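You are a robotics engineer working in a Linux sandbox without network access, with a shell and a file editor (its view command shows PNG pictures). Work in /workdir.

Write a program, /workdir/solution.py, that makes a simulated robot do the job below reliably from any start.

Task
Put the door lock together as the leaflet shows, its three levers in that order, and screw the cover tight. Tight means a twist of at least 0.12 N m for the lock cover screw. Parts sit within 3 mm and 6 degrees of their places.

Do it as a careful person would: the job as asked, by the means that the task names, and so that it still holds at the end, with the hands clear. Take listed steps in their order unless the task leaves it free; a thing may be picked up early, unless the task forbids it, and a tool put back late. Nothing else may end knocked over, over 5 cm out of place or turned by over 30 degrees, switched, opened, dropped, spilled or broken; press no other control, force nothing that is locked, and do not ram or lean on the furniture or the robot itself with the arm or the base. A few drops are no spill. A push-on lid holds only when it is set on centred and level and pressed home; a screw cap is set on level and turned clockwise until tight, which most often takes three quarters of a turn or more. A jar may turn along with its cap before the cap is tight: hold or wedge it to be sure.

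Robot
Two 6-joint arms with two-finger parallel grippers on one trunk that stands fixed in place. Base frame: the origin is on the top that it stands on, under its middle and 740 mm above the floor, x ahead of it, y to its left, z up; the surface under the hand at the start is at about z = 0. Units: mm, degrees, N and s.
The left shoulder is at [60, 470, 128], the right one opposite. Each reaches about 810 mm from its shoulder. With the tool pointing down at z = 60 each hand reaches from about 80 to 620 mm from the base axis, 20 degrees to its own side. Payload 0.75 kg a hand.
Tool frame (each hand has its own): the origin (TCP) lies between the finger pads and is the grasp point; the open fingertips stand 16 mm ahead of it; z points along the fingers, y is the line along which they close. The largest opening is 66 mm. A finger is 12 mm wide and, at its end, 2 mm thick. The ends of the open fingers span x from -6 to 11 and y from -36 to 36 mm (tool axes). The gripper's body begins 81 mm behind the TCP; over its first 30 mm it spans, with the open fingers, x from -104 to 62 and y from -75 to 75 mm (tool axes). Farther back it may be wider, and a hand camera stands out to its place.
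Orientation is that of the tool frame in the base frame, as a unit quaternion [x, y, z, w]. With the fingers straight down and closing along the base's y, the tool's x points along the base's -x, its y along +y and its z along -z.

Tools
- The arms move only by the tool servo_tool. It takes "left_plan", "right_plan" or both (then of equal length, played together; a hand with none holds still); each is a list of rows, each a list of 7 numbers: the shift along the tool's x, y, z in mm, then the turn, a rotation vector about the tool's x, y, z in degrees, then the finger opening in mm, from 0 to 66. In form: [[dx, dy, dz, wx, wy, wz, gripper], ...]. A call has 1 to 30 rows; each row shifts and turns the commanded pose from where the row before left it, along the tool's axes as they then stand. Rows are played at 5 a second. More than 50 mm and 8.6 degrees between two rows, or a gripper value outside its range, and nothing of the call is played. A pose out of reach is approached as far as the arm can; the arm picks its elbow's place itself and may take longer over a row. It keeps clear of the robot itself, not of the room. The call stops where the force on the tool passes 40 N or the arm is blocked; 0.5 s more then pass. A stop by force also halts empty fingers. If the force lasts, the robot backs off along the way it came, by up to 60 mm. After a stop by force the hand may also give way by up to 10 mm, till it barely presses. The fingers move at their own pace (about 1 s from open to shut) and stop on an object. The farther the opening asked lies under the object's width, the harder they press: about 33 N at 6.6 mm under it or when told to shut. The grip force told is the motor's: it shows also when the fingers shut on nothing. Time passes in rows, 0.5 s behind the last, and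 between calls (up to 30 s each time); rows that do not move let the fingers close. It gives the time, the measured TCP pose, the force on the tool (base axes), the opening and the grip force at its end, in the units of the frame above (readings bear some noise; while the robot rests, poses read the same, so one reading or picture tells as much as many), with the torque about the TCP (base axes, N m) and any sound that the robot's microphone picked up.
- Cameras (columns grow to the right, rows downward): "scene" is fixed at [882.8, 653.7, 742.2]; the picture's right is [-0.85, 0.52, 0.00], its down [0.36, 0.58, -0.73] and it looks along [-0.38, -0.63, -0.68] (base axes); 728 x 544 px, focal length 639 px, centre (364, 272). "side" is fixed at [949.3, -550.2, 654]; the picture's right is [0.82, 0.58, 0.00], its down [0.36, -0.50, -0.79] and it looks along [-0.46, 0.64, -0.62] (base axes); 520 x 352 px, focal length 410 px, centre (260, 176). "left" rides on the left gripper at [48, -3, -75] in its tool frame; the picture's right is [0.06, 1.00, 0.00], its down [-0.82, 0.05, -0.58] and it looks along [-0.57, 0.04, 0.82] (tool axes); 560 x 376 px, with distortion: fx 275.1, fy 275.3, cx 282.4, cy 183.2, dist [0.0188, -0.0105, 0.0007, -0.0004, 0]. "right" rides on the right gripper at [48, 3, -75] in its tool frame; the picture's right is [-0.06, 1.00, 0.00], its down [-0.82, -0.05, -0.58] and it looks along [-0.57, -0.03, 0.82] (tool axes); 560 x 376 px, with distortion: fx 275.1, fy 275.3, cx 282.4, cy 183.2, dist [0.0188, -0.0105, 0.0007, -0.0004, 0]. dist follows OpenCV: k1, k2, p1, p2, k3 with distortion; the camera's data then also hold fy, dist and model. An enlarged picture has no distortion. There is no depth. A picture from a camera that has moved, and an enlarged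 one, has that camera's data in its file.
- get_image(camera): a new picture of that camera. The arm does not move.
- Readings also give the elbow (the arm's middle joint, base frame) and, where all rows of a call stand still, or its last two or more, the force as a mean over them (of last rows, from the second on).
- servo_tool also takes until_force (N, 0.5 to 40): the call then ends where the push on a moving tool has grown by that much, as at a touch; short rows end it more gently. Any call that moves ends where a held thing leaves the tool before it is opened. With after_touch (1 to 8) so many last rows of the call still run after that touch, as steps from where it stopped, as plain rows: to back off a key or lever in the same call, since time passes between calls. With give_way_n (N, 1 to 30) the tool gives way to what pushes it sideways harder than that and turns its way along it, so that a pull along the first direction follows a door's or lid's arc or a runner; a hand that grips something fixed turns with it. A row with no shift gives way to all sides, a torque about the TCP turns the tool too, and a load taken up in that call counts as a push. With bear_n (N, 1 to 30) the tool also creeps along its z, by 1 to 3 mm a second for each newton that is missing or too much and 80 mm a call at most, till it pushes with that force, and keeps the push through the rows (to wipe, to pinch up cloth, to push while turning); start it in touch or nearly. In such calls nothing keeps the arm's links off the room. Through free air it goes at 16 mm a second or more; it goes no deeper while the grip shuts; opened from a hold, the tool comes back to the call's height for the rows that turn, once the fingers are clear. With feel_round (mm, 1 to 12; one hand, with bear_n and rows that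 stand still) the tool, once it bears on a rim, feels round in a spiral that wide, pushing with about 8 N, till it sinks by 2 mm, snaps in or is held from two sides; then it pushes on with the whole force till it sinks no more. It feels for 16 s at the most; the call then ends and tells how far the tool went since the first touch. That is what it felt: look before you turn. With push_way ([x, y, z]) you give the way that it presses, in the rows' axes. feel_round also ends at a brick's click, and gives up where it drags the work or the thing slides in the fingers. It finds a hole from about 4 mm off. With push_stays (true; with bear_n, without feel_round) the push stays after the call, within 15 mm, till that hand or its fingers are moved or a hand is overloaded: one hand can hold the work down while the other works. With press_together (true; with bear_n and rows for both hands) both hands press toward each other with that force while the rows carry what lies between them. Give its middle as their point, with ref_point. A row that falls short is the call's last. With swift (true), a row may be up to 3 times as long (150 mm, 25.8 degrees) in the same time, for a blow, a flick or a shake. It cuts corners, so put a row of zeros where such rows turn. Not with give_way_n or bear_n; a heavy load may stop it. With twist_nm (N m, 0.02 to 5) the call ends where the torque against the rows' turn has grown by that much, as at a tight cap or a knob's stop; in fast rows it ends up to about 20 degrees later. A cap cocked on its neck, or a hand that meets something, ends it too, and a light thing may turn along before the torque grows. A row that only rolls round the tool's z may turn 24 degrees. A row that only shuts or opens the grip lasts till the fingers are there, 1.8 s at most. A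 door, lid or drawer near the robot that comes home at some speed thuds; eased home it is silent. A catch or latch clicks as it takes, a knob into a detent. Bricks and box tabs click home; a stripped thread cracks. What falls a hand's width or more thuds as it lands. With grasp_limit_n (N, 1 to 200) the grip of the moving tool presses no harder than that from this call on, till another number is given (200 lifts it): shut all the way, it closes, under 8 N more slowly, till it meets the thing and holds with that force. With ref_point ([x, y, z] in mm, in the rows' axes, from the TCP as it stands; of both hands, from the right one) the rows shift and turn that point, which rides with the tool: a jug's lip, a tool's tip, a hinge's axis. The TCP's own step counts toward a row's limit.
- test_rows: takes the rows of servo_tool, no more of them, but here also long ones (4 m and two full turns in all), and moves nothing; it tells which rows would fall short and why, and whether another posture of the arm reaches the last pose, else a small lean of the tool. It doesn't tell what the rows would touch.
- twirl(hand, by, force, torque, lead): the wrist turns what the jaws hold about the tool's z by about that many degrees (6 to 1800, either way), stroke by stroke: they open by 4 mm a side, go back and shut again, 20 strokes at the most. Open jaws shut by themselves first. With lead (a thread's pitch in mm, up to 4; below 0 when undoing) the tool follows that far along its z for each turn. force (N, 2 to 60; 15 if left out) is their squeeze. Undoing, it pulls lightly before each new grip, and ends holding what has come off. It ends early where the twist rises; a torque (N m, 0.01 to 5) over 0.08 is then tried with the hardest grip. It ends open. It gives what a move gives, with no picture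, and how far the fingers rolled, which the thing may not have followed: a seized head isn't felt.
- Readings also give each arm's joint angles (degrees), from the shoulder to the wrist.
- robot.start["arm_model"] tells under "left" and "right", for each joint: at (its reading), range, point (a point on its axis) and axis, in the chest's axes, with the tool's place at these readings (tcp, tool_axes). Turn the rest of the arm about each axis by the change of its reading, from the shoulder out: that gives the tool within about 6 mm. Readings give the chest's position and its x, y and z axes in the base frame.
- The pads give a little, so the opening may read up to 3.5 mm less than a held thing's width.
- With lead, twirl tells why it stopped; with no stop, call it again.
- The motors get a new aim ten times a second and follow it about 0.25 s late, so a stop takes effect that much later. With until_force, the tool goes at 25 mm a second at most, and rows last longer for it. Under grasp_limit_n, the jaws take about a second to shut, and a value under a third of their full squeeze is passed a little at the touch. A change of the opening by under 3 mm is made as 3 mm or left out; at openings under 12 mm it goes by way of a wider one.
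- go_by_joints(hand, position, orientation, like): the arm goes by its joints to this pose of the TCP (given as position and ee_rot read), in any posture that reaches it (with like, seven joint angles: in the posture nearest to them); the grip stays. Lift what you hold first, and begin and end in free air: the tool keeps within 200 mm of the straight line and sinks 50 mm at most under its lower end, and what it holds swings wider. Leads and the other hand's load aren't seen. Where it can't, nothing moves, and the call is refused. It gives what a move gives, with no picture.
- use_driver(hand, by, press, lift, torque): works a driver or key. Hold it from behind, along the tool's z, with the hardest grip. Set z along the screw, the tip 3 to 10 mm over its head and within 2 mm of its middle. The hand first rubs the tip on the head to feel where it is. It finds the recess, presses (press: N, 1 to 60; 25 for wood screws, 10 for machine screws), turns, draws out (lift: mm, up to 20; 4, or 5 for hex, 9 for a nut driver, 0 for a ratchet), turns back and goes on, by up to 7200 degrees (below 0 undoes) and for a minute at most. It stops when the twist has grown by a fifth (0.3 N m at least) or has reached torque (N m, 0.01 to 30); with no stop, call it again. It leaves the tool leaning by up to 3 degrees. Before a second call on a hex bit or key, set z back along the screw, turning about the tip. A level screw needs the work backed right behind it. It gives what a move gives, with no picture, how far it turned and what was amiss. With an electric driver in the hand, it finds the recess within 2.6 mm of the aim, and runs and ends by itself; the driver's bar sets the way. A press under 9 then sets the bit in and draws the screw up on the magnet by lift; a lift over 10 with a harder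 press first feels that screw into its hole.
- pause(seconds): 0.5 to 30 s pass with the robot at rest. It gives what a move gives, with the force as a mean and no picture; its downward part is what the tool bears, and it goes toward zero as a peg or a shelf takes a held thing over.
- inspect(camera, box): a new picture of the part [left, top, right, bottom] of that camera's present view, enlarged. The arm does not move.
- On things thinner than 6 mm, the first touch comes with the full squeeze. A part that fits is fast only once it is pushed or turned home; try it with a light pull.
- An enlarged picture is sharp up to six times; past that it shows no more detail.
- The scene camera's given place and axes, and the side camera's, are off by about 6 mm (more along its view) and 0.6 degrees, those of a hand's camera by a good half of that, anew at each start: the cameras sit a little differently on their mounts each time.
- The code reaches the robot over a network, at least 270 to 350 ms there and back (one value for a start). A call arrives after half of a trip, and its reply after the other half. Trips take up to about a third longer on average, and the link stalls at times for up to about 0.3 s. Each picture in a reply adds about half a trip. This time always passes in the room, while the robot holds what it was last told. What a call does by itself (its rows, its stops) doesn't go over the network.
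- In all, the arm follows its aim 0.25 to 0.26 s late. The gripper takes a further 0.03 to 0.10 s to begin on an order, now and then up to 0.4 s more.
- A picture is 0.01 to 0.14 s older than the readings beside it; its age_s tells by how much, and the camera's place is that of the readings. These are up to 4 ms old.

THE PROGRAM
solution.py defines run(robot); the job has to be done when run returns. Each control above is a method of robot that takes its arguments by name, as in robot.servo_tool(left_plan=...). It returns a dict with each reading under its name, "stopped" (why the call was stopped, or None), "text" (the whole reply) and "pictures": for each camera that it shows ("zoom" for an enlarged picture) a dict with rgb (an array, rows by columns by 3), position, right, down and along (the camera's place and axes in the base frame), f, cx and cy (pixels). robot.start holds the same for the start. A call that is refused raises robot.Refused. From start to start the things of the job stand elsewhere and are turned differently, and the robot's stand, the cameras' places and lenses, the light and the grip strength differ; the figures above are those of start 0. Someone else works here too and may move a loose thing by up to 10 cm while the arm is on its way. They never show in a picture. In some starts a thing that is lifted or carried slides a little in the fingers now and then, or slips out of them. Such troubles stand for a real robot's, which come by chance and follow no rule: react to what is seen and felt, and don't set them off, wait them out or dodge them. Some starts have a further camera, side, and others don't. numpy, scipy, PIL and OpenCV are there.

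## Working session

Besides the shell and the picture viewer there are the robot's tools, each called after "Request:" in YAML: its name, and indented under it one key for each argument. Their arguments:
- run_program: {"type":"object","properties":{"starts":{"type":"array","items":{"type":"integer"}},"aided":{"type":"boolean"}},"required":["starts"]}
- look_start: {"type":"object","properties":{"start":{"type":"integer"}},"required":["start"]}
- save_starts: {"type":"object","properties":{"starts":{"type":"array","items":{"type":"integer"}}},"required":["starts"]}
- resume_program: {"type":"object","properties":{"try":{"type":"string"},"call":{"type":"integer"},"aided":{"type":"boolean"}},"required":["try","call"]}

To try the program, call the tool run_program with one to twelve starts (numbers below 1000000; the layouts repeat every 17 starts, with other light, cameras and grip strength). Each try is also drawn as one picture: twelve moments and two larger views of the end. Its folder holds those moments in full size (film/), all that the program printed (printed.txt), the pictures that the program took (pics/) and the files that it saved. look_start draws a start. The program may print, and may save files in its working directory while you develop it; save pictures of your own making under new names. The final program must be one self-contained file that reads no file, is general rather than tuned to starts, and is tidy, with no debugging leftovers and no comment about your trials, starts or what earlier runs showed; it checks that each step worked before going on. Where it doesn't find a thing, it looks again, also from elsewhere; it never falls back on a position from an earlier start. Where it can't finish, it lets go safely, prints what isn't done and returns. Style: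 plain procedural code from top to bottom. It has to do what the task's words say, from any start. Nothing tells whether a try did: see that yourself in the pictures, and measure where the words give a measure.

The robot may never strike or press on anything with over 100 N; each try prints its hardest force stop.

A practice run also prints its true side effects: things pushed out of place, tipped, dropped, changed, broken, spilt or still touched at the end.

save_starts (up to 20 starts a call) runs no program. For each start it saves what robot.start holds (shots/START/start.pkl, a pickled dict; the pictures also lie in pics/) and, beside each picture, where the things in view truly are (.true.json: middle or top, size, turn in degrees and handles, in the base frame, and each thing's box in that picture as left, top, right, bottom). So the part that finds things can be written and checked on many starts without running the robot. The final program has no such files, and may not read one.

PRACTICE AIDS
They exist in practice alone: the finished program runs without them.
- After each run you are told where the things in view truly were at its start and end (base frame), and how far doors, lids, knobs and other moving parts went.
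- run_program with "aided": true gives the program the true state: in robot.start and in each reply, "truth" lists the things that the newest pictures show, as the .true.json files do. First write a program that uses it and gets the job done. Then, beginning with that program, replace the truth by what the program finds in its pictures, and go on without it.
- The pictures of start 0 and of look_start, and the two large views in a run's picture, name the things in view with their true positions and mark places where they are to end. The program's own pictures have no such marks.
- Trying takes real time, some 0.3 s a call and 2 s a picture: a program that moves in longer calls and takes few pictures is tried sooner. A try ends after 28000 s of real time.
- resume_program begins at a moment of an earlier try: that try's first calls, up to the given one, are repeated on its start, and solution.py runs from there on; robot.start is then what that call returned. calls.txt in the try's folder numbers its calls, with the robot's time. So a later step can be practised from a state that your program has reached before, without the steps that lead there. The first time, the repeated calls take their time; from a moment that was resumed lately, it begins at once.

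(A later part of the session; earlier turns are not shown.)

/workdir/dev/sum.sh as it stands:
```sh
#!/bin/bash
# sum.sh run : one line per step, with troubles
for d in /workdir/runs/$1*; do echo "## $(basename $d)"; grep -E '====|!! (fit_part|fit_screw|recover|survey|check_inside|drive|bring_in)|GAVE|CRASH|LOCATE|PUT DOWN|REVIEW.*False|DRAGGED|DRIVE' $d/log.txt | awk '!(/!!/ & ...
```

Request:
run_program:
  starts: [170,171,172,173,174,176,177,178,181,182,183,185]
  aided: true

```text
start 170: the program ran to its end; ended at 1727 s after 1169 calls; force stops 0; side effects: none; picture: runs/034_start170/film.png
truly, at the start (base frame, mm): rim lock case middle [482.0, 22.0, 25.0], turned -151.0 degrees; latch bolt middle [326.0, -237.0, 14.0], turned 140.0 degrees; latch spring middle [382.0, -165.0, 14.0], turned 77.0 degrees; spindle follower middle [405.0, -319.0, 17.0], turned -101.0 degrees; dead bolt middle [430.0, -220.0, 25.0], turned 90.0 degrees; brass lock lever middle [530.0, -272.0, 19.0], turned 90.0 degrees; blued lock lever middle [485.0, -272.0, 19.0], turned 90.0 degrees; copper lock lever middle [575.0, -272.0, 19.0], turned 90.0 degrees; lock cover middle [500.0, 390.0, 19.0], turned -101.0 degrees; lock cover screw middle [483.0, 269.0, 13.0], turned 119.0 degrees; lock cover screw middle [458.0, 172.0, 4.0], turned 117.0 degrees; lock leaflet middle [179.0, 97.0, 133.0], turned 91.0 degrees; short screwdriver middle [380.0, 346.0, 57.0], turned -78.0 degrees; lock parts board middle [470.0, -220.0, 9.0], turned 90.0 degrees; lock cover board middle [461.0, 299.0, 23.0], turned 97.0 degrees
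truly, at the end (base frame, mm): rim lock case middle [372.0, 81.0, 25.0], turned 173.0 degrees; latch bolt middle [402.0, 55.0, 35.0], turned 174.0 degrees; latch spring middle [333.0, 57.0, 33.0], turned -7.0 degrees; spindle follower middle [370.0, 78.0, 36.0], turned 40.0 degrees; dead bolt middle [400.0, 104.0, 36.0], turned 173.0 degrees; brass lock lever middle [380.0, 105.0, 33.0], turned 173.0 degrees; blued lock lever middle [379.0, 106.0, 36.0], turned 174.0 degrees; copper lock lever middle [379.0, 106.0, 39.0], turned 174.0 degrees; lock cover middle [372.0, 81.0, 51.0], turned 174.0 degrees; lock cover screw middle [319.0, 99.0, 43.0], turned 106.0 degrees; short screwdriver middle [366.0, 353.0, 57.0], turned -104.0 degrees; lock cover board middle [445.0, 303.0, 23.0], turned 96.0 degrees; laser level middle [230.0, 870.0, 95.0], turned -90.0 degrees; lock parts board middle [470.0, -220.0, 9.0], turned 90.0 degrees

start 171: the program ran to its end; ended at 2755 s after 1964 calls; force stops 0; side effects: lock driver is still touched; picture: runs/034_start171/film.png
truly, at the start (base frame, mm): rim lock case middle [441.0, -27.0, 25.0], turned 94.0 degrees; latch bolt middle [370.0, -244.0, 16.0], turned -81.0 degrees; latch spring middle [434.0, -394.0, 5.0], turned -4.0 degrees; spindle follower middle [507.0, -259.0, 17.0], turned 126.0 degrees; dead bolt middle [495.0, -170.0, 17.0], turned 166.0 degrees; brass lock lever middle [533.0, -330.0, 19.0], turned 84.0 degrees; blued lock lever middle [488.0, -325.0, 19.0], turned 84.0 degrees; copper lock lever middle [577.0, -334.0, 19.0], turned 84.0 degrees; lock cover middle [552.0, 199.0, 23.0], turned -59.0 degrees; lock cover screw middle [451.0, 340.0, 12.0], turned 77.0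 degrees; lock cover screw middle [436.0, 218.0, 13.0], turned -137.0 degrees; lock leaflet middle [200.0, 57.0, 133.0], turned 92.0 degrees; lock parts board middle [478.0, -271.0, 9.0], turned 84.0 degrees; short screwdriver middle [392.0, 279.0, 57.0], turned -71.0 degrees; lock cover board middle [478.0, 242.0, 23.0], turned 103.0 degrees
truly, at the end (base frame, mm): rim lock case middle [353.0, 69.0, 25.0], turned 34.0 degrees; latch bolt middle [314.0, 70.0, 35.0], turned 35.0 degrees; latch spring middle [368.0, 112.0, 33.0], turned 34.0 degrees; spindle follower middle [354.0, 72.0, 36.0], turned 81.0 degrees; dead bolt middle [346.0, 33.0, 36.0], turned 34.0 degrees; brass lock lever middle [363.0, 45.0, 33.0], turned 33.0 degrees; blued lock lever middle [363.0, 45.0, 36.0], turned 34.0 degrees; copper lock lever middle [363.0, 45.0, 39.0], turned 34.0 degrees; lock cover middle [353.0, 69.0, 51.0], turned 35.0 degrees; lock cover screw middle [404.0, 90.0, 43.0], turned -70.0 degrees; lock cover screw middle [325.0, 53.0, 43.0], turned -67.0 degrees; short screwdriver middle [420.0, 344.0, 108.0], turned -89.0 degrees; lock cover board middle [507.0, 304.0, 23.0], turned 102.0 degrees; lock leaflet middle [138.0, 86.0, 133.0], turned 93.0 degrees; lock parts board middle [478.0, -271.0, 9.0], turned 84.0 degrees
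GAVE UP tightening the screws the driver does not go down into its seat

start 172: the program ran to its end; ended at 1988 s after 1366 calls; force stops 0; side effects: lock driver is still touched; picture: runs/034_start172/film.png
truly, at the start (base frame, mm): rim lock case middle [457.0, 37.0, 25.0], turned -11.0 degrees; latch bolt middle [331.0, -230.0, 11.0], turned 78.0 degrees; latch spring middle [608.0, -120.0, 14.0], turned 80.0 degrees; spindle follower middle [387.0, -158.0, 17.0], turned 27.0 degrees; dead bolt middle [440.0, -289.0, 22.0], turned 90.0 degrees; brass lock lever middle [535.0, -276.0, 19.0], turned 90.0 degrees; blued lock lever middle [490.0, -276.0, 19.0], turned 90.0 degrees; copper lock lever middle [580.0, -276.0, 19.0], turned 90.0 degrees; lock cover middle [595.0, 267.0, 18.0], turned -125.0 degrees; lock cover screw middle [397.0, 199.0, 7.0], turned -89.0 degrees; lock leaflet middle [177.0, 69.0, 133.0], turned 85.0 degrees; short screwdriver middle [393.0, 370.0, 57.0], turned -88.0 degrees; lock cover board middle [465.0, 310.0, 23.0], turned 87.0 degrees; lock parts board middle [474.0, -224.0, 9.0], turned 90.0 degrees
truly, at the end (base frame, mm): rim lock case middle [343.0, 84.0, 25.0], turned 69.0 degrees; latch bolt middle [310.0, 61.0, 35.0], turned 69.0 degrees; latch spring middle [331.0, 127.0, 33.0], turned 69.0 degrees; spindle follower middle [342.0, 86.0, 36.0], turned -63.0 degrees; dead bolt middle [357.0, 50.0, 36.0], turned 69.0 degrees; brass lock lever middle [364.0, 70.0, 33.0], turned 66.0 degrees; blued lock lever middle [363.0, 70.0, 36.0], turned 66.0 degrees; copper lock lever middle [364.0, 70.0, 39.0], turned 66.0 degrees; lock cover middle [343.0, 84.0, 51.0], turned 69.0 degrees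; lock cover screw middle [373.0, 130.0, 43.0], turned -48.0 degrees; lock cover screw middle [330.0, 54.0, 43.0], turned 106.0 degrees; short screwdriver middle [391.0, 374.0, 108.0], turned -101.0 degrees; lock cover board middle [448.0, 313.0, 23.0], turned 89.0 degrees; lock parts board middle [475.0, -224.0, 9.0], turned 90.0 degrees; lock leaflet middle [153.0, 79.0, 133.0], turned 83.0 degrees
truly, parts that move: laser level switch turns from -10 (shut) to 10 (open) degrees: -10 at the start, -10 to -10 on the way, -10 at the end
GAVE UP tightening the screws the tool board is not where it was

start 173: the program ran to its end; ended at 2222 s after 1528 calls; force stops 0; side effects: lock driver is still touched; picture: runs/034_start173/film.png
truly, at the start (base frame, mm): rim lock case middle [505.0, 41.0, 25.0], turned -29.0 degrees; latch bolt middle [323.0, -205.0, 11.0], turned 80.0 degrees; latch spring middle [397.0, -239.0, 14.0], turned 19.0 degrees; spindle follower middle [497.0, -177.0, 17.0], turned 166.0 degrees; dead bolt middle [577.0, -199.0, 18.0], turned -88.0 degrees; brass lock lever middle [508.0, -317.0, 19.0], turned 83.0 degrees; blued lock lever middle [464.0, -312.0, 19.0], turned 83.0 degrees; copper lock lever middle [553.0, -322.0, 19.0], turned 83.0 degrees; lock cover middle [606.0, 347.0, 19.0], turned 110.0 degrees; lock leaflet middle [180.0, -93.0, 133.0], turned 92.0 degrees; short screwdriver middle [410.0, 340.0, 57.0], turned -88.0 degrees; lock parts board middle [455.0, -258.0, 9.0], turned 83.0 degrees; lock cover board middle [482.0, 279.0, 23.0], turned 87.0 degrees
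truly, at the end (base frame, mm): rim lock case middle [380.0, 106.0, 25.0], turned -1.0 degrees; latch bolt middle [348.0, 128.0, 35.0], turned -1.0 degrees; dead bolt middle [355.0, 80.0, 36.0], turned -1.0 degrees; brass lock lever middle [375.0, 80.0, 33.0], turned 0.0 degrees; blued lock lever middle [375.0, 79.0, 36.0], turned 1.0 degrees; copper lock lever middle [375.0, 80.0, 39.0], turned 2.0 degrees; lock cover middle [380.0, 107.0, 51.0], turned 0.0 degrees; short screwdriver middle [387.0, 359.0, 111.0], turned 46.0 degrees; lock cover board middle [440.0, 261.0, 46.0], turned 71.0 degrees; lock parts board middle [455.0, -258.0, 9.0], turned 83.0 degrees
GAVE UP tightening the screws the tool board is not where it was

start 174: the program ran to its end; ended at 1894 s after 1264 calls; force stops 0; side effects: none; picture: runs/034_start174/film.png
truly, at the start (base frame, mm): rim lock case middle [498.0, -6.0, 25.0], turned -13.0 degrees; latch bolt middle [287.0, -359.0, 14.0], turned 26.0 degrees; latch spring middle [438.0, -207.0, 14.0], turned -26.0 degrees; spindle follower middle [504.0, -170.0, 8.0], turned 33.0 degrees; dead bolt middle [363.0, -175.0, 13.0], turned 178.0 degrees; brass lock lever middle [495.0, -343.0, 19.0], turned 88.0 degrees; blued lock lever middle [450.0, -342.0, 19.0], turned 88.0 degrees; copper lock lever middle [540.0, -344.0, 19.0], turned 88.0 degrees; lock cover middle [606.0, 325.0, 20.0], turned 64.0 degrees; lock cover screw middle [515.0, 193.0, 13.0], turned -7.0 degrees; lock cover screw middle [463.0, 214.0, 13.0], turned -177.0 degrees; lock leaflet middle [171.0, -81.0, 133.0], turned 87.0 degrees; short screwdriver middle [412.0, 316.0, 57.0], turned -79.0 degrees; lock cover board middle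 [492.0, 267.0, 23.0], turned 95.0 degrees; lock parts board middle [437.0, -289.0, 9.0], turned 88.0 degrees
truly, at the end (base frame, mm): rim lock case middle [362.0, 58.0, 25.0], turned 85.0 degrees; latch bolt middle [338.0, 27.0, 35.0], turned 85.0 degrees; latch spring middle [338.0, 96.0, 33.0], turned 85.0 degrees; spindle follower middle [360.0, 60.0, 36.0], turned 130.0 degrees; dead bolt middle [386.0, 30.0, 36.0], turned 85.0 degrees; brass lock lever middle [387.0, 51.0, 33.0], turned 83.0 degrees; blued lock lever middle [387.0, 51.0, 36.0], turned 83.0 degrees; copper lock lever middle [388.0, 51.0, 39.0], turned 85.0 degrees; lock cover middle [361.0, 58.0, 51.0], turned 85.0 degrees; lock cover screw middle [357.0, 26.0, 43.0], turned 121.0 degrees; lock cover screw middle [378.0, 111.0, 43.0], turned 102.0 degrees; short screwdriver middle [407.0, 323.0, 57.0], turned -95.0 degrees; lock parts board middle [436.0, -291.0, 9.0], turned 89.0 degrees; lock cover board middle [485.0, 270.0, 23.0], turned 94.0 degrees

start 176: the program ran to its end; ended at 2604 s after 1770 calls; force stops 0; side effects: lock driver is still touched; lock board right does not stay where it was left; picture: runs/034_start176/film.png
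truly, at the start (base frame, mm): rim lock case middle [508.0, 24.0, 25.0], turned -168.0 degrees; latch bolt middle [329.0, -244.0, 16.0], turned -160.0 degrees; latch spring middle [539.0, -228.0, 14.0], turned 97.0 degrees; spindle follower middle [528.0, -152.0, 17.0], turned -92.0 degrees; dead bolt middle [401.0, -149.0, 17.0], turned 129.0 degrees; brass lock lever middle [522.0, -293.0, 19.0], turned 73.0 degrees; blued lock lever middle [479.0, -280.0, 19.0], turned 73.0 degrees; copper lock lever middle [565.0, -306.0, 19.0], turned 73.0 degrees; lock cover middle [537.0, 288.0, 24.0], turned 92.0 degrees; lock cover screw middle [595.0, 173.0, 4.0], turned -160.0 degrees; lock leaflet middle [192.0, 141.0, 133.0], turned 93.0 degrees; short screwdriver middle [401.0, 341.0, 57.0], turned -83.0 degrees; lock cover board middle [477.0, 287.0, 23.0], turned 92.0 degrees
truly, at the end (base frame, mm): rim lock case middle [369.0, 133.0, 25.0], turned -180.0 degrees; latch bolt middle [401.0, 112.0, 35.0], turned -180.0 degrees; dead bolt middle [394.0, 159.0, 36.0], turned -179.0 degrees; brass lock lever middle [374.0, 158.0, 33.0], turned 178.0 degrees; blued lock lever middle [374.0, 158.0, 36.0], turned 178.0 degrees; copper lock lever middle [374.0, 158.0, 39.0], turned 178.0 degrees; lock cover middle [370.0, 133.0, 51.0], turned -179.0 degrees; lock cover screw middle [401.0, 131.0, 43.0], turned -161.0 degrees; short screwdriver middle [356.0, 385.0, 98.0], turned 78.0 degrees; lock cover board middle [429.0, 319.0, 41.0], turned 90.0 degrees; lock leaflet middle [173.0, 142.0, 133.0], turned 93.0 degrees; lock parts board middle [479.0, -226.0, 9.0], turned 73.0 degrees
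GAVE UP tightening the screws the tool board is not where it was

start 177: the program ran to its end; ended at 2039 s after 1405 calls; force stops 0; side effects: lock driver is still touched; picture: runs/034_start177/film.png
truly, at the start (base frame, mm): rim lock case middle [528.0, 20.0, 25.0], turned -164.0 degrees; latch bolt middle [380.0, -155.0, 16.0], turned 2.0 degrees; latch spring middle [587.0, -212.0, 14.0], turned 63.0 degrees; spindle follower middle [432.0, -224.0, 17.0], turned -103.0 degrees; dead bolt middle [432.0, -342.0, 8.0], turned -3.0 degrees; brass lock lever middle [514.0, -280.0, 19.0], turned 85.0 degrees; blued lock lever middle [469.0, -276.0, 19.0], turned 85.0 degrees; copper lock lever middle [559.0, -284.0, 19.0], turned 85.0 degrees; lock cover middle [519.0, 302.0, 23.0], turned -92.0 degrees; lock cover screw middle [603.0, 299.0, 13.0], turned 54.0 degrees; lock cover screw middle [521.0, 176.0, 13.0], turned 151.0 degrees; lock leaflet middle [181.0, 124.0, 133.0], turned 86.0 degrees; short screwdriver middle [397.0, 308.0, 57.0], turned -80.0 degrees; lock cover board middle [476.0, 258.0, 23.0], turned 95.0 degrees; lock parts board middle [459.0, -223.0, 9.0], turned 85.0 degrees
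truly, at the end (base frame, mm): rim lock case middle [369.0, 128.0, 25.0], turned 172.0 degrees; latch bolt middle [398.0, 102.0, 35.0], turned 172.0 degrees; latch spring middle [330.0, 106.0, 33.0], turned 172.0 degrees; spindle follower middle [367.0, 126.0, 36.0], turned 45.0 degrees; dead bolt middle [398.0, 150.0, 36.0], turned 172.0 degrees; brass lock lever middle [377.0, 152.0, 33.0], turned 171.0 degrees; blued lock lever middle [377.0, 152.0, 36.0], turned 171.0 degrees; copper lock lever middle [377.0, 152.0, 39.0], turned 171.0 degrees; lock cover middle [369.0, 128.0, 51.0], turned 173.0 degrees; lock cover screw middle [317.0, 147.0, 43.0], turned -21.0 degrees; lock cover screw middle [400.0, 122.0, 43.0], turned 10.0 degrees; short screwdriver middle [384.0, 368.0, 108.0], turned -105.0 degrees; lock cover board middle [448.0, 303.0, 23.0], turned 83.0 degrees; lock leaflet middle [173.0, 126.0, 133.0], turned 85.0 degrees; lock parts board middle [459.0, -223.0, 9.0], turned 85.0 degrees
GAVE UP tightening the screws the tool board is not where it was

start 178: the program ran to its end; ended at 1808 s after 960 calls; force stops 0; side effects: none; picture: runs/034_start178/film.png
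truly, at the start (base frame, mm): rim lock case middle [475.0, 86.0, 25.0], turned -3.0 degrees; latch bolt middle [254.0, -174.0, 7.0], turned -102.0 degrees; latch spring middle [508.0, -115.0, 14.0], turned -130.0 degrees; spindle follower middle [461.0, -128.0, 17.0], turned 4.0 degrees; dead bolt middle [578.0, -127.0, 18.0], turned -25.0 degrees; brass lock lever middle [562.0, -253.0, 19.0], turned 93.0 degrees; blued lock lever middle [518.0, -255.0, 19.0], turned 93.0 degrees; copper lock lever middle [607.0, -250.0, 19.0], turned 93.0 degrees; lock cover middle [555.0, 308.0, 24.0], turned 118.0 degrees; lock cover screw middle [444.0, 319.0, 13.0], turned -111.0 degrees; lock cover screw middle [455.0, 359.0, 13.0], turned -97.0 degrees; lock leaflet middle [198.0, 134.0, 133.0], turned 99.0 degrees; lock parts board middle [500.0, -204.0, 9.0], turned 93.0 degrees; short screwdriver middle [408.0, 416.0, 57.0], turned -86.0 degrees; lock cover board middle [481.0, 358.0, 23.0], turned 89.0 degrees
truly, at the end (base frame, mm): rim lock case middle [395.0, 125.0, 25.0], turned 98.0 degrees; latch bolt middle [377.0, 90.0, 35.0], turned 98.0 degrees; latch spring middle [363.0, 157.0, 33.0], turned -82.0 degrees; spindle follower middle [392.0, 127.0, 36.0], turned 143.0 degrees; dead bolt middle [424.0, 103.0, 36.0], turned 98.0 degrees; brass lock lever middle [422.0, 123.0, 33.0], turned 99.0 degrees; blued lock lever middle [422.0, 124.0, 36.0], turned 99.0 degrees; copper lock lever middle [421.0, 123.0, 39.0], turned 97.0 degrees; lock cover middle [395.0, 125.0, 51.0], turned 97.0 degrees; lock cover screw middle [421.0, 499.0, 4.0], turned 134.0 degrees; lock cover screw middle [454.0, 359.0, 13.0], turned -97.0 degrees; short screwdriver middle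 [407.0, 415.0, 57.0], turned -86.0 degrees; lock cover board middle [481.0, 357.0, 23.0], turned 89.0 degrees; laser level switch middle [230.0, 920.0, 147.0], turned to -10.0 degrees (shut -10.0, open 10.0); laser level middle [230.0, 920.0, 95.0], turned -90.0 degrees; lock parts board middle [500.0, -204.0, 9.0], turned 93.0 degrees
truly, parts that move: laser level switch turns from -10 (shut) to 10 (open) degrees: -10 at the start, -10 to -10 on the way, -10 at the end
GAVE UP fitting the first screw it did not come right

start 181: the program ran to its end; ended at 1693 s after 1200 calls; force stops 0; side effects: lock driver is still touched; picture: runs/034_start181/film.png
truly, at the start (base frame, mm): rim lock case middle [422.0, 34.0, 25.0], turned -79.0 degrees; latch bolt middle [379.0, -313.0, 16.0], turned 0.0 degrees; latch spring middle [610.0, -134.0, 14.0], turned 73.0 degrees; spindle follower middle [466.0, -146.0, 17.0], turned -25.0 degrees; dead bolt middle [606.0, -189.0, 17.0], turned 1.0 degrees; brass lock lever middle [535.0, -270.0, 19.0], turned 87.0 degrees; blued lock lever middle [490.0, -268.0, 19.0], turned 87.0 degrees; copper lock lever middle [580.0, -272.0, 19.0], turned 87.0 degrees; lock cover middle [540.0, 252.0, 23.0], turned -153.0 degrees; lock cover screw middle [418.0, 189.0, 13.0], turned -112.0 degrees; lock cover screw middle [425.0, 325.0, 13.0], turned 85.0 degrees; short screwdriver middle [380.0, 339.0, 57.0], turned -84.0 degrees; lock cover board middle [455.0, 284.0, 23.0], turned 91.0 degrees; lock leaflet middle [196.0, -62.0, 133.0], turned 92.0 degrees
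truly, at the end (base frame, mm): rim lock case middle [331.0, 98.0, 25.0], turned 118.0 degrees; latch bolt middle [327.0, 61.0, 35.0], turned 118.0 degrees; latch spring middle [290.0, 119.0, 33.0], turned 118.0 degrees; spindle follower middle [329.0, 99.0, 36.0], turned 164.0 degrees; dead bolt middle [367.0, 87.0, 36.0], turned 118.0 degrees; brass lock lever middle [356.0, 105.0, 33.0], turned 115.0 degrees; blued lock lever middle [356.0, 105.0, 36.0], turned 115.0 degrees; copper lock lever middle [356.0, 105.0, 39.0], turned 115.0 degrees; lock cover middle [331.0, 98.0, 51.0], turned 119.0 degrees; lock cover screw middle [316.0, 152.0, 43.0], turned 90.0 degrees; lock cover screw middle [345.0, 69.0, 43.0], turned 41.0 degrees; short screwdriver middle [380.0, 378.0, 108.0], turned -104.0 degrees; lock cover board middle [430.0, 317.0, 23.0], turned 86.0 degrees; lock leaflet middle [164.0, -72.0, 133.0], turned 99.0 degrees; lock parts board middle [477.0, -215.0, 9.0], turned 87.0 degrees
GAVE UP tightening the screws the tool board is not where it was

start 182: the program ran to its end; ended at 2222 s after 1651 calls; force stops 0; side effects: lock driver is still touched; picture: runs/034_start182/film.png
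truly, at the start (base frame, mm): rim lock case middle [423.0, 36.0, 25.0], turned 3.0 degrees; latch bolt middle [372.0, -265.0, 16.0], turned 130.0 degrees; latch spring middle [578.0, -179.0, 15.0], turned 177.0 degrees; spindle follower middle [514.0, -122.0, 9.0], turned 90.0 degrees; dead bolt middle [574.0, -129.0, 16.0], turned 61.0 degrees; brass lock lever middle [560.0, -290.0, 19.0], turned 88.0 degrees; blued lock lever middle [515.0, -289.0, 19.0], turned 88.0 degrees; copper lock lever middle [605.0, -291.0, 19.0], turned 88.0 degrees; lock cover middle [606.0, 211.0, 17.0], turned 105.0 degrees; lock cover screw middle [461.0, 348.0, 13.0], turned -175.0 degrees; lock cover screw middle [441.0, 232.0, 13.0], turned -109.0 degrees; lock leaflet middle [179.0, 10.0, 133.0], turned 90.0 degrees; short screwdriver middle [391.0, 325.0, 57.0], turned -82.0 degrees; lock cover board middle [468.0, 271.0, 23.0], turned 92.0 degrees; lock parts board middle [501.0, -236.0, 9.0], turned 88.0 degrees
truly, at the end (base frame, mm): rim lock case middle [356.0, 64.0, 25.0], turned 86.0 degrees; latch bolt middle [332.0, 33.0, 35.0], turned 86.0 degrees; latch spring middle [332.0, 103.0, 33.0], turned -94.0 degrees; spindle follower middle [354.0, 66.0, 36.0], turned 130.0 degrees; dead bolt middle [381.0, 36.0, 36.0], turned 86.0 degrees; brass lock lever middle [382.0, 57.0, 33.0], turned 85.0 degrees; blued lock lever middle [381.0, 57.0, 36.0], turned 85.0 degrees; copper lock lever middle [382.0, 57.0, 39.0], turned 85.0 degrees; lock cover middle [356.0, 64.0, 51.0], turned 87.0 degrees; lock cover screw middle [372.0, 117.0, 43.0], turned -18.0 degrees; lock cover screw middle [352.0, 32.0, 43.0], turned -42.0 degrees; short screwdriver middle [355.0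, 347.0, 107.0], turned -98.0 degrees; lock cover board middle [425.0, 287.0, 23.0], turned 90.0 degrees; lock leaflet middle [179.0, 10.0, 133.0], turned 90.0 degrees; lock parts board middle [501.0, -236.0, 9.0], turned 88.0 degrees
GAVE UP tightening the screws the tool board is not where it was

start 183: the program ran to its end; ended at 1668 s after 1177 calls; force stops 0; side effects: lock driver is still touched; picture: runs/034_start183/film.png
truly, at the start (base frame, mm): rim lock case middle [520.0, 28.0, 25.0], turned -80.0 degrees; latch bolt middle [352.0, -331.0, 16.0], turned -20.0 degrees; latch spring middle [545.0, -221.0, 14.0], turned 2.0 degrees; spindle follower middle [634.0, -249.0, 8.0], turned 78.0 degrees; dead bolt middle [387.0, -247.0, 20.0], turned 157.0 degrees; brass lock lever middle [518.0, -303.0, 19.0], turned 81.0 degrees; blued lock lever middle [474.0, -296.0, 19.0], turned 81.0 degrees; copper lock lever middle [562.0, -310.0, 19.0], turned 81.0 degrees; lock cover middle [566.0, 251.0, 20.0], turned 144.0 degrees; lock cover screw middle [404.0, 299.0, 13.0], turned -161.0 degrees; lock cover screw middle [439.0, 189.0, 4.0], turned -121.0 degrees; lock leaflet middle [163.0, -50.0, 133.0], turned 90.0 degrees; lock parts board middle [467.0, -243.0, 9.0], turned 81.0 degrees; lock cover board middle [453.0, 303.0, 23.0], turned 83.0 degrees; short screwdriver middle [386.0, 369.0, 57.0], turned -92.0 degrees
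truly, at the end (base frame, mm): rim lock case middle [328.0, 90.0, 25.0], turned -88.0 degrees; latch bolt middle [349.0, 121.0, 35.0], turned -88.0 degrees; latch spring middle [356.0, 54.0, 33.0], turned 92.0 degrees; spindle follower middle [330.0, 88.0, 36.0], turned -42.0 degrees; dead bolt middle [301.0, 115.0, 36.0], turned -88.0 degrees; brass lock lever middle [302.0, 94.0, 33.0], turned -88.0 degrees; blued lock lever middle [302.0, 95.0, 36.0], turned -88.0 degrees; copper lock lever middle [302.0, 94.0, 39.0], turned -88.0 degrees; lock cover middle [329.0, 90.0, 51.0], turned -88.0 degrees; lock cover screw middle [329.0, 122.0, 43.0], turned 104.0 degrees; lock cover screw middle [318.0, 36.0, 44.0], turned -45.0 degrees; short screwdriver middle [374.0, 376.0, 108.0], turned -104.0 degrees; lock leaflet middle [161.0, -50.0, 133.0], turned 91.0 degrees; lock cover board middle [437.0, 310.0, 23.0], turned 82.0 degrees; lock parts board middle [467.0, -243.0, 9.0], turned 81.0 degrees
GAVE UP tightening the screws the tool board is not where it was

start 185: the program ran to its end; ended at 1742 s after 1075 calls; force stops 0; side effects: none; picture: runs/034_start185/film.png
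truly, at the start (base frame, mm): rim lock case middle [499.0, 16.0, 25.0], turned -15.0 degrees; latch bolt middle [242.0, -247.0, 7.0], turned -94.0 degrees; latch spring middle [394.0, -162.0, 14.0], turned -56.0 degrees; spindle follower middle [462.0, -157.0, 17.0], turned -58.0 degrees; dead bolt middle [490.0, -225.0, 20.0], turned -159.0 degrees; brass lock lever middle [531.0, -310.0, 19.0], turned 91.0 degrees; blued lock lever middle [486.0, -311.0, 19.0], turned 91.0 degrees; copper lock lever middle [576.0, -308.0, 19.0], turned 91.0 degrees; lock cover middle [551.0, 375.0, 21.0], turned -85.0 degrees; lock leaflet middle [199.0, 60.0, 133.0], turned 86.0 degrees; short screwdriver middle [402.0, 351.0, 57.0], turned -82.0 degrees; lock cover board middle [479.0, 298.0, 23.0], turned 93.0 degrees
truly, at the end (base frame, mm): rim lock case middle [499.0, 16.0, 25.0], turned -15.0 degrees; latch bolt middle [242.0, -247.0, 7.0], turned -94.0 degrees; latch spring middle [394.0, -162.0, 14.0], turned -56.0 degrees; spindle follower middle [462.0, -157.0, 17.0], turned -58.0 degrees; dead bolt middle [490.0, -225.0, 20.0], turned -159.0 degrees; brass lock lever middle [531.0, -310.0, 19.0], turned 91.0 degrees; blued lock lever middle [486.0, -311.0, 19.0], turned 91.0 degrees; copper lock lever middle [576.0, -308.0, 19.0], turned 91.0 degrees; lock cover middle [551.0, 375.0, 21.0], turned -85.0 degrees; short screwdriver middle [402.0, 351.0, 57.0], turned -82.0 degrees; laser level middle [230.0, 870.0, 95.0], turned -90.0 degrees; lock cover board middle [479.0, 298.0, 23.0], turned 93.0 degrees; lock parts board middle [469.0, -259.0, 9.0], turned 91.0 degrees
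GAVE UP fitting the latch the latch is nowhere to be seen
```

```bash
cd /workdir; dev/sum.sh 034 60 | cut -c1-1800
```

```text
## 034_start170
0 =0 finding the parts|23 LOCATE tool board None|148 LOCATE case None|234 =1 latch|314 DRAGGED [357.42 -9.82 -88.87]|381 =2 follower|436 =3 spring|492 =4 dead bolt|542 =5 brass lever|598 =6 blued lever|651 =7 copper lever|703 =8 cover|767 DRAGGED [377.33 61.39 179.81]|868 =9 first screw|1101 =10 second screw|1325 =11 tightening the screws|1393 DRIVE first screw twist 0.31 [(2, 4, -1.9, -0.7, 0.7), |1453 DRIVE second screw twist 0.05 [(-1, -1, -0.4, -1.3, 3.3|1500 DRIVE second screw twist 0.32 [(5, 1, -0.4, -2.1, 3.1),|1714 =12 putting the driver back|1726 =END None real 2934 cpu 214|
## 034_start171
0 =0 finding the parts|115 =1 latch|180 DRAGGED [363.35 -9.89 76.38]|248 =2 follower|298 =3 spring|356 =4 dead bolt|423 =5 brass lever|475 =6 blued lever|528 =7 copper lever|578 =8 cover|637 !! fit_part the left arm was stopped: stopped in row 5 (|642 !! check_inside the case is not where it was|642 LOCATE case [351.65 50.87 0.06]|662 LOCATE follower [362.32 62.97 27.79]|727 !! bring_in the cover is not where it was|727 LOCATE cover [555.31 205.61 16.75]|804 =9 first screw|809 !! bring_in the first screw is not where it was|809 LOCATE first screw [438.24 216.83 10.86]|861 PUT DOWN first screw [418.24 493.44 2.45 162.56 76. ]|876 LOCATE first screw [418.17 493.54 3.22]|1186 =10 second screw|1196 !! bring_in the second screw is not where it was|1196 LOCATE second screw [453.46 351.6 10.41]|1424 =11 tightening the screws|1516 DRIVE first screw twist 0.31 [(-7, 2, 1.3, -0.4, 3.9), |1577 DRIVE second screw twist 0.29 [(7, 1, -0.4, -0.6, 2.7),|1792 !! recover the driver does not go down into its seat|2066 !! recover the driver does not go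 down into its seat|2255 !! recover the driver does not go down into its seat|2451 !! recover the driver does not go down into its seat|2634 !! recover the driver does not go down into its seat|2634 GAVE UP tightening the screws the driver does not go do|2740 !! recover the tool board is not where it was|2745 !! recover the tool board is not where it was|2749 !! recover the tool board is not where it was|2753 !! recover the tool board is not where it was|2753 =END the tool board is not where it was real 4553 cpu 2|
## 034_start172
0 =0 finding the parts|213 =1 latch|281 DRAGGED [407.17 -25.9 0.17]|355 =2 follower|368 !! bring_in the follower is not where it was|374 LOCATE follower [ 391.21 -159.16 8.93]|422 =3 spring|487 =4 dead bolt|549 =5 brass lever|604 =6 blued lever|659 =7 copper lever|849 !! bring_in the copper lever does not go down into its s|853 PUT DOWN copper lever [ 410.23 -399.6 12.24 60. 20. ]|870 LOCATE copper lever [ 408.37 -399.02 12.13]|940 =8 cover|1016 !! fit_part the case is not where it was|1016 LOCATE case [375.47 68.64 -0.08]|1037 LOCATE follower [348.96 66.39 27.49]|1168 =9 first screw|1214 PUT DOWN first screw [ 414.3 503.29 9.16 -112.9 110. ]|1240 LOCATE first screw [413.67 501.8 10.33]|1484 =10 second screw|1731 =11 tightening the screws|1798 DRIVE first screw twist 0.32 [(2, 1, 1.1, 0.4, 2.3), (2|1836 DRIVE second screw twist 0.30 [(6, 1, 0.9, 0.9, 3.3), (|1890 !! recover the tool board is not where it was|1895 !! recover the tool board is not where it was|1899 !! recover the tool board is not where it was|1903 !! recover the tool board is not where it was|1907 !! recover the tool board is not where it was|1911 !! recover the tool board is not where it was|1916 !! recover the tool board is not where it was|1920 !! recover the tool board is not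 where it was|1924 !! recover the tool board is not where it was|1928 !! recover the tool board is not where it was|1932 !! recover the tool board is not where it was|1936 !! recover the tool board is not where it was|1940 !! recover the tool board is not where it was|1944 !! recover the tool board is not where it was|1949 !! recover the tool board is not where it was|1953 !! recover the tool board is not where it was|1957 !! recover the tool board is not where it was|1961 !! recover the tool board is not where it was|1965 !! rec
## 034_start173
0 =0 finding the parts|144 =1 latch|210 DRAGGED [440.77 -71.52 -5.74]|276 =2 follower|331 =3 spring|383 =4 dead bolt|444 =5 brass lever|505 =6 blued lever|561 =7 copper lever|616 =8 cover|699 DRAGGED [386.63 101.43 1.38]|781 =9 first screw|826 PUT DOWN first screw [415.2 495.2 3.19 135. 76. ]|843 LOCATE first screw [414.41 494.82 3.1 ]|1119 =10 second screw|1330 !! fit_screw the left arm was stopped: stopped in row 1|1335 =11 tightening the screws|1410 DRIVE first screw twist 0.34 [(-2, 4, 2.1, -0.6, 0.1), |1448 DRIVE second screw twist 0.29 [(-2, 0, -0.3, 0.5, 2.8),|1621 !! recover the driver does not go down into its seat|1789 !! recover the driver does not go down into its seat|2004 !! recover the driver does not go down into its seat|2008 PUT DOWN driver [420.12 496.41 0.05 175.17 4.33]|2026 LOCATE tool board [466.33 284.28 -0.12]|2038 LOCATE driver [421.69 497.18 1.58]|2134 !! bring_in the tool board is not where it was|2139 !! recover the tool board is not where it was|2143 !! recover the tool board is not where it was|2148 !! recover the tool board is not where it was|2152 !! recover the tool board is not where it was|2156 !! recover the tool board is not where it was|2161 !! recover the tool board is not where it was|2165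 !! recover the tool board is not where it was|2169 !! recover the tool board is not where it was|2173 !! recover the tool board is not where it was|2177 !! recover the tool board is not where it was|2182 !! recover the tool board is not where it was|2186 !! recover the tool board is not where it was|2190 !! recover the tool board is not where it was|2195 !! recover the tool board is not where it was|2199 !! recover the tool board is not where it was|2203 !! recover the tool board is not where it was|2203 GAVE UP tightening the screws the tool b
## 034_start174
0 =0 finding the parts|120 =1 latch|204 DRAGGED [380.11 -52.94 -2.04]|258 =2 follower|286 PUT DOWN follower [ 425.37 -444.63 12.38 135. 90. ]|302 LOCATE follower [ 424.3 -444.04 13.22]|339 PUT DOWN follower [ 422.25 -451.3 2.91 60. 20. ]|357 LOCATE follower [ 423.43 -452.89 3.85]|419 =3 spring|468 =4 dead bolt|500 DRAGGED [391.1 -28.32 -2.08]|528 !! bring_in the dead bolt is not in the fingers as it sh|532 PUT DOWN dead bolt [ 416.59 -486.59 7.6 45. 40. ]|545 LOCATE dead bolt [ 417.37 -486.96 8.28]|573 PUT DOWN dead bolt [ 425.32 -493.07 9.55 -120. 55. ]|588 LOCATE dead bolt [ 425.55 -492.87 9.68]|653 =5 brass lever|704 =6 blued lever|753 =7 copper lever|923 !! bring_in the copper lever does not go down into its s|926 PUT DOWN copper lever [ 419.67 -470.33 12.57 -135. 20. ]|940 LOCATE copper lever [ 418.59 -470.15 12.17]|995 =8 cover|1049 DRAGGED [404.89 -37. 29.61]|1103 DRAGGED [366.2 47.32 86.18]|1179 =9 first screw|1381 =10 second screw|1631 =11 tightening the screws|1708 DRIVE first screw twist 0.30 [(6, 0, 0, 0.3, 1.6), (-2,|1754 DRIVE second screw twist 0.30 [(-2, 2, 1.4, -1.2, 2.6),|1881 =12 putting the driver back|1893 =END None real 3420 cpu 208|
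## 034_start176
0 =0 finding the parts|154 =1 latch|217 DRAGGED [434.63 38.28 125.62]|255 DRAGGED [404.95 24.5 77.18]|306 =2 follower|356 =3 spring|417 =4 dead bolt|468 =5 brass lever|520 =6 blued lever|578 =7 copper lever|632 =8 cover|704 DRAGGED [ 398.86 113.28 -179.9 ]|734 DRAGGED [ 374.19 129.35 -175.16]|764 !! bring_in the left arm was stopped: stopped in row 6 (|764 LOCATE cover [524.31 311.73 50.73]|836 =9 first screw|883 PUT DOWN first screw [ 424.8 495.2 3.02 -135. 76. ]|898 LOCATE first screw [422.83 495.8 2.79]|1081 !! fit_screw the left arm was stopped: stopped in row 1|1086 =10 second screw|1130 PUT DOWN second screw [415.2 495.2 3.38 135. 76. ]|1146 LOCATE second screw [413.74 496.52 3.4 ]|1783 =11 tightening the screws|1850 DRIVE first screw twist 0.29 [(3, 1, -1.4, 1.8, 0.8), (|1887 DRIVE second screw twist 0.36 [(4, 0, 0.5, -0.9, 2.5), |2063 !! recover the driver does not go down into its seat|2224 !! recover the driver does not go down into its seat|2258 !! recover the tool board is not where it was|2385 !! recover the tool board is not where it was|2388 PUT DOWN driver [421.03 496.97 0.04 178.05 3.86]|2404 LOCATE tool board [438.7 320.05 -0.4 ]|2419 LOCATE driver [420.61 498.72 -0.24]|2511 !! bring_in the tool board is not where it was|2515 !! recover the tool board is not where it was|2520 !! recover the tool board is not where it was|2524 !! recover the tool board is not where it was|2531 !! recover the tool board is not where it was|2535 !! recover the tool board is not where it was|2539 !! recover the tool board is not where it was|2543 !! recover the tool board is not where it was|2548 !! recover the tool board is not where it was|2555 !! recover the tool board is not where it was|2559 !! recover the tool board is not where it was|2563 !! recover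 the tool board 
## 034_start177
0 =0 finding the parts|119 =1 latch|203 DRAGGED [350.74 -2.94 88.28]|272 =2 follower|318 =3 spring|376 =4 dead bolt|435 =5 brass lever|484 =6 blued lever|543 =7 copper lever|590 =8 cover|648 !! fit_part the case is not where it was|648 LOCATE case [408.96 18.8 0.03]|708 DRAGGED [ 413.05 71.44 -174.11]|746 DRAGGED [ 407.44 74.38 -173.85]|787 DRAGGED [379.14 116.44 178.03]|872 =9 first screw|877 !! bring_in the first screw is not where it was|877 LOCATE first screw [517.63 183.09 10.74]|962 !! bring_in the first screw is not where it was|962 LOCATE first screw [409.56 113.26 41.25]|1103 =10 second screw|1171 !! bring_in the left arm was stopped: stopped in row 2 |1176 LOCATE second screw [320.12 136.86 43.3 ]|1378 =11 tightening the screws|1452 DRIVE first screw twist 0.30 [(6, 2, 0.7, -0, -0.2), (0|1483 DRIVE second screw twist 0.34 [(5, 1, 0.3, -0.5, -0.2),|1695 !! recover the driver does not go down into its seat|1886 !! recover the driver does not go down into its seat|1891 !! recover the tool board is not where it was|1954 !! recover the tool board is not where it was|1958 !! recover the tool board is not where it was|1962 !! recover the tool board is not where it was|1967 !! recover the tool board is not where it was|1971 !! recover the tool board is not where it was|1975 !! recover the tool board is not where it was|1979 !! recover the tool board is not where it was|1983 !! recover the tool board is not where it was|1987 !! recover the tool board is not where it was|1991 !! recover the tool board is not where it was|1996 !! recover the tool board is not where it was|2000 !! recover the tool board is not where it was|2004 !! recover the tool board is not where it was|2008 !! recover the tool board is not where it was|2012 !! recover the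 tool board is not where it wa
## 034_start178
0 =0 finding the parts|105 =1 latch|199 DRAGGED [404.26 16.86 96.39]|279 =2 follower|328 =3 spring|384 =4 dead bolt|446 =5 brass lever|499 =6 blued lever|557 =7 copper lever|619 =8 cover|670 DRAGGED [393.4 124.13 97.46]|757 =9 first screw|794 PUT DOWN first screw [422.9 505.03 1.76 -30. 56. ]|810 LOCATE first screw [420.86 505.1 1.51]|854 PUT DOWN first screw [420. 506.79 2.85 -2.44 76. ]|866 LOCATE first screw [419.33 506.2 2.29]|907 PUT DOWN first screw [418.5 505.61 1.76 20.63 56. ]|919 LOCATE first screw [418.27 504.48 2.59]|965 PUT DOWN first screw [423.4 505.88 2.47 -30. 76. ]|977 LOCATE first screw [424.88 504.58 2.25]|1017 PUT DOWN first screw [423.4 505.88 3.84 -30. 76. ]|1028 LOCATE first screw [422.45 506.55 2.87]|1074 PUT DOWN first screw [420. 506.79 2.49 -2.44 76. ]|1086 LOCATE first screw [421.11 505.94 1.9 ]|1126 PUT DOWN first screw [423.4 505.88 3.42 -30. 76. ]|1137 LOCATE first screw [423.59 505.87 3.02]|1177 PUT DOWN first screw [423.4 505.88 3.72 -30. 76. ]|1188 LOCATE first screw [423.23 505.92 2.66]|1228 PUT DOWN first screw [424.8 504.8 4.25 -45. 76. ]|1239 LOCATE first screw [422.82 502.83 4.22]|1279 PUT DOWN first screw [423.4 505.88 3.67 -30. 76. ]|1293 LOCATE first screw [422.79 505.26 2.72]|1334 PUT DOWN first screw [420. 506.79 2.85 -2.44 76. ]|1346 LOCATE first screw [420.09 505.59 3.19]|1385 PUT DOWN first screw [423.4 505.88 3.89 -30. 76. ]|1397 LOCATE first screw [421.66 505.53 2.65]|1438 PUT DOWN first screw [423.4 505.88 3.75 -30. 76. ]|1449 LOCATE first screw [424.58 506.54 4.09]|1488 PUT DOWN first screw [418.24 506.56 2.91 12.56 76. ]|1500 LOCATE first screw [418.21 506.26 2.35]|1538 PUT DOWN first screw [423.4 505.88 3.83 -30. 76. ]|1549 LOCATE first screw [423.2 504.71 3.7 ]|1588 PUT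 DOWN first screw [423.4 505.88 3.39 -30. 76. ]
## 034_start181
0 =0 finding the parts|79 =1 latch|143 DRAGGED [459.17 -27.14 0.24]|202 =2 follower|251 =3 spring|326 =4 dead bolt|376 =5 brass lever|433 =6 blued lever|490 =7 copper lever|549 =8 cover|624 DRAGGED [376.22 65.88 100.4 ]|651 DRAGGED [344.2 88.95 117.65]|667 LOCATE follower [342.3 88.76 27.82]|796 =9 first screw|801 !! bring_in the first screw is not where it was|801 LOCATE first screw [429.23 327.13 11.17]|843 PUT DOWN first screw [ 424.8 495.2 2.47 -135. 76. ]|856 LOCATE first screw [424.28 495.69 2.73]|1046 =10 second screw|1054 !! bring_in the second screw is not where it was|1054 LOCATE second screw [411.54 183.86 11.06]|1330 =11 tightening the screws|1388 DRIVE first screw twist 0.30 [(-1, 0, 0.2, 0.9, 2.4), (|1434 DRIVE second screw twist 0.34 [(6, 1, -0.8, 0.7, 2.7), |1600 !! recover the tool board is not where it was|1604 !! recover the tool board is not where it was|1609 !! recover the tool board is not where it was|1612 !! recover the tool board is not where it was|1616 !! recover the tool board is not where it was|1620 !! recover the tool board is not where it was|1624 !! recover the tool board is not where it was|1628 !! recover the tool board is not where it was|1632 !! recover the tool board is not where it was|1636 !! recover the tool board is not where it was|1640 !! recover the tool board is not where it was|1644 !! recover the tool board is not where it was|1648 !! recover the tool board is not where it was|1652 !! recover the tool board is not where it was|1656 !! recover the tool board is not where it was|1660 !! recover the tool board is not where it was|1663 !! recover the tool board is not where it was|1667 !! recover the tool board is not where it was|1671 !! recover the tool board is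 not where it was|1675 !! recover the tool board is not where it
## 034_start182
0 =0 finding the parts|99 =1 latch|154 DRAGGED [391.1 -23.11 1.77]|228 =2 follower|288 =3 spring|356 =4 dead bolt|406 =5 brass lever|463 =6 blued lever|520 =7 copper lever|583 =8 cover|654 DRAGGED [365.73 60.68 86.51]|666 LOCATE copper lever [391.38 53.62 33.69]|729 =9 first screw|765 PUT DOWN first screw [416.6 494.12 3.51 150. 76. ]|780 LOCATE first screw [416.7 492.75 2.55]|966 !! fit_screw the left arm was stopped: stopped in row 15|970 =10 second screw|1171 !! fit_screw the left arm was stopped: stopped in row 1|1176 =11 tightening the screws|1235 DRIVE first screw twist 0.33 [(5, 5, 0.1, -0.2, -0.9), |1263 DRIVE second screw twist 0.31 [(2, 2, 0.9, 0.2, -0.8), |1462 !! recover the driver does not go down into its seat|1701 !! recover the driver does not go down into its seat|1937 !! recover the driver does not go down into its seat|2113 !! recover the driver does not go down into its seat|2145 !! recover the tool board is not where it was|2149 !! recover the tool board is not where it was|2153 !! recover the tool board is not where it was|2157 !! recover the tool board is not where it was|2161 !! recover the tool board is not where it was|2165 !! recover the tool board is not where it was|2169 !! recover the tool board is not where it was|2173 !! recover the tool board is not where it was|2177 !! recover the tool board is not where it was|2181 !! recover the tool board is not where it was|2185 !! recover the tool board is not where it was|2189 !! recover the tool board is not where it was|2193 !! recover the tool board is not where it was|2197 !! recover the tool board is not where it was|2201 !! recover the tool board is not where it was|2204 !! recover the tool board is not where it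 was|2204 GAVE UP tightening the screws the tool board is not whe|2208 !! recover
## 034_start183
0 =0 finding the parts|84 =1 latch|154 DRAGGED [352.24 12.44 -86.96]|180 DRAGGED [350.13 -9.81 -85.79]|233 =2 follower|255 PUT DOWN follower [ 406.33 -396.36 12.21 -30. 105. ]|269 LOCATE follower [ 407.4 -396.03 12.95]|301 PUT DOWN follower [ 412.25 -391.3 2.91 60. 20. ]|313 LOCATE follower [ 412.98 -391.8 2.3 ]|363 =3 spring|417 =4 dead bolt|471 =5 brass lever|523 =6 blued lever|569 =7 copper lever|622 =8 cover|685 DRAGGED [352.3 104.51 -86.72]|713 DRAGGED [339.27 86.93 -87.76]|729 LOCATE latch [365.74 118.64 28.97]|805 =9 first screw|984 !! fit_screw the left arm was stopped: stopped in row 15|988 =10 second screw|1028 PUT DOWN second screw [418.24 493.44 3.42 165. 76. ]|1048 LOCATE second screw [416.61 493.16 2.92]|1251 =11 tightening the screws|1315 DRIVE first screw twist 0.33 [(9, 1, 1.4, -0.4, 3.7), (|1315 !! drive the left hand has no room to turn the second s|1471 !! recover the driver does not go down into its seat|1584 !! recover the tool board is not where it was|1588 !! recover the tool board is not where it was|1592 !! recover the tool board is not where it was|1596 !! recover the tool board is not where it was|1600 !! recover the tool board is not where it was|1604 !! recover the tool board is not where it was|1608 !! recover the tool board is not where it was|1612 !! recover the tool board is not where it was|1616 !! recover the tool board is not where it was|1619 !! recover the tool board is not where it was|1623 !! recover the tool board is not where it was|1627 !! recover the tool board is not where it was|1631 !! recover the tool board is not where it was|1635 !! recover the tool board is not where it was|1639 !! recover the tool board is not where it was|1643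 !! recover the tool board is not where it was|1647 !! recover the tool board is not where i
## 034_start185
0 =0 finding the parts|239 =1 latch|239 LOCATE latch None|485 !! fit_part the latch is nowhere to be seen|485 LOCATE latch [ 475 -270 0]|800 !! fit_part the latch is nowhere to be seen|800 LOCATE latch [ 475 -270 0]|1109 !! fit_part the latch is nowhere to be seen|1109 LOCATE latch [ 475 -270 0]|1410 !! fit_part the latch is nowhere to be seen|1410 LOCATE latch [ 475 -270 0]|1726 !! fit_part the latch is nowhere to be seen|1726 GAVE UP latch the latch is nowhere to be seen|1741 =END None real 2596 cpu 871|
```

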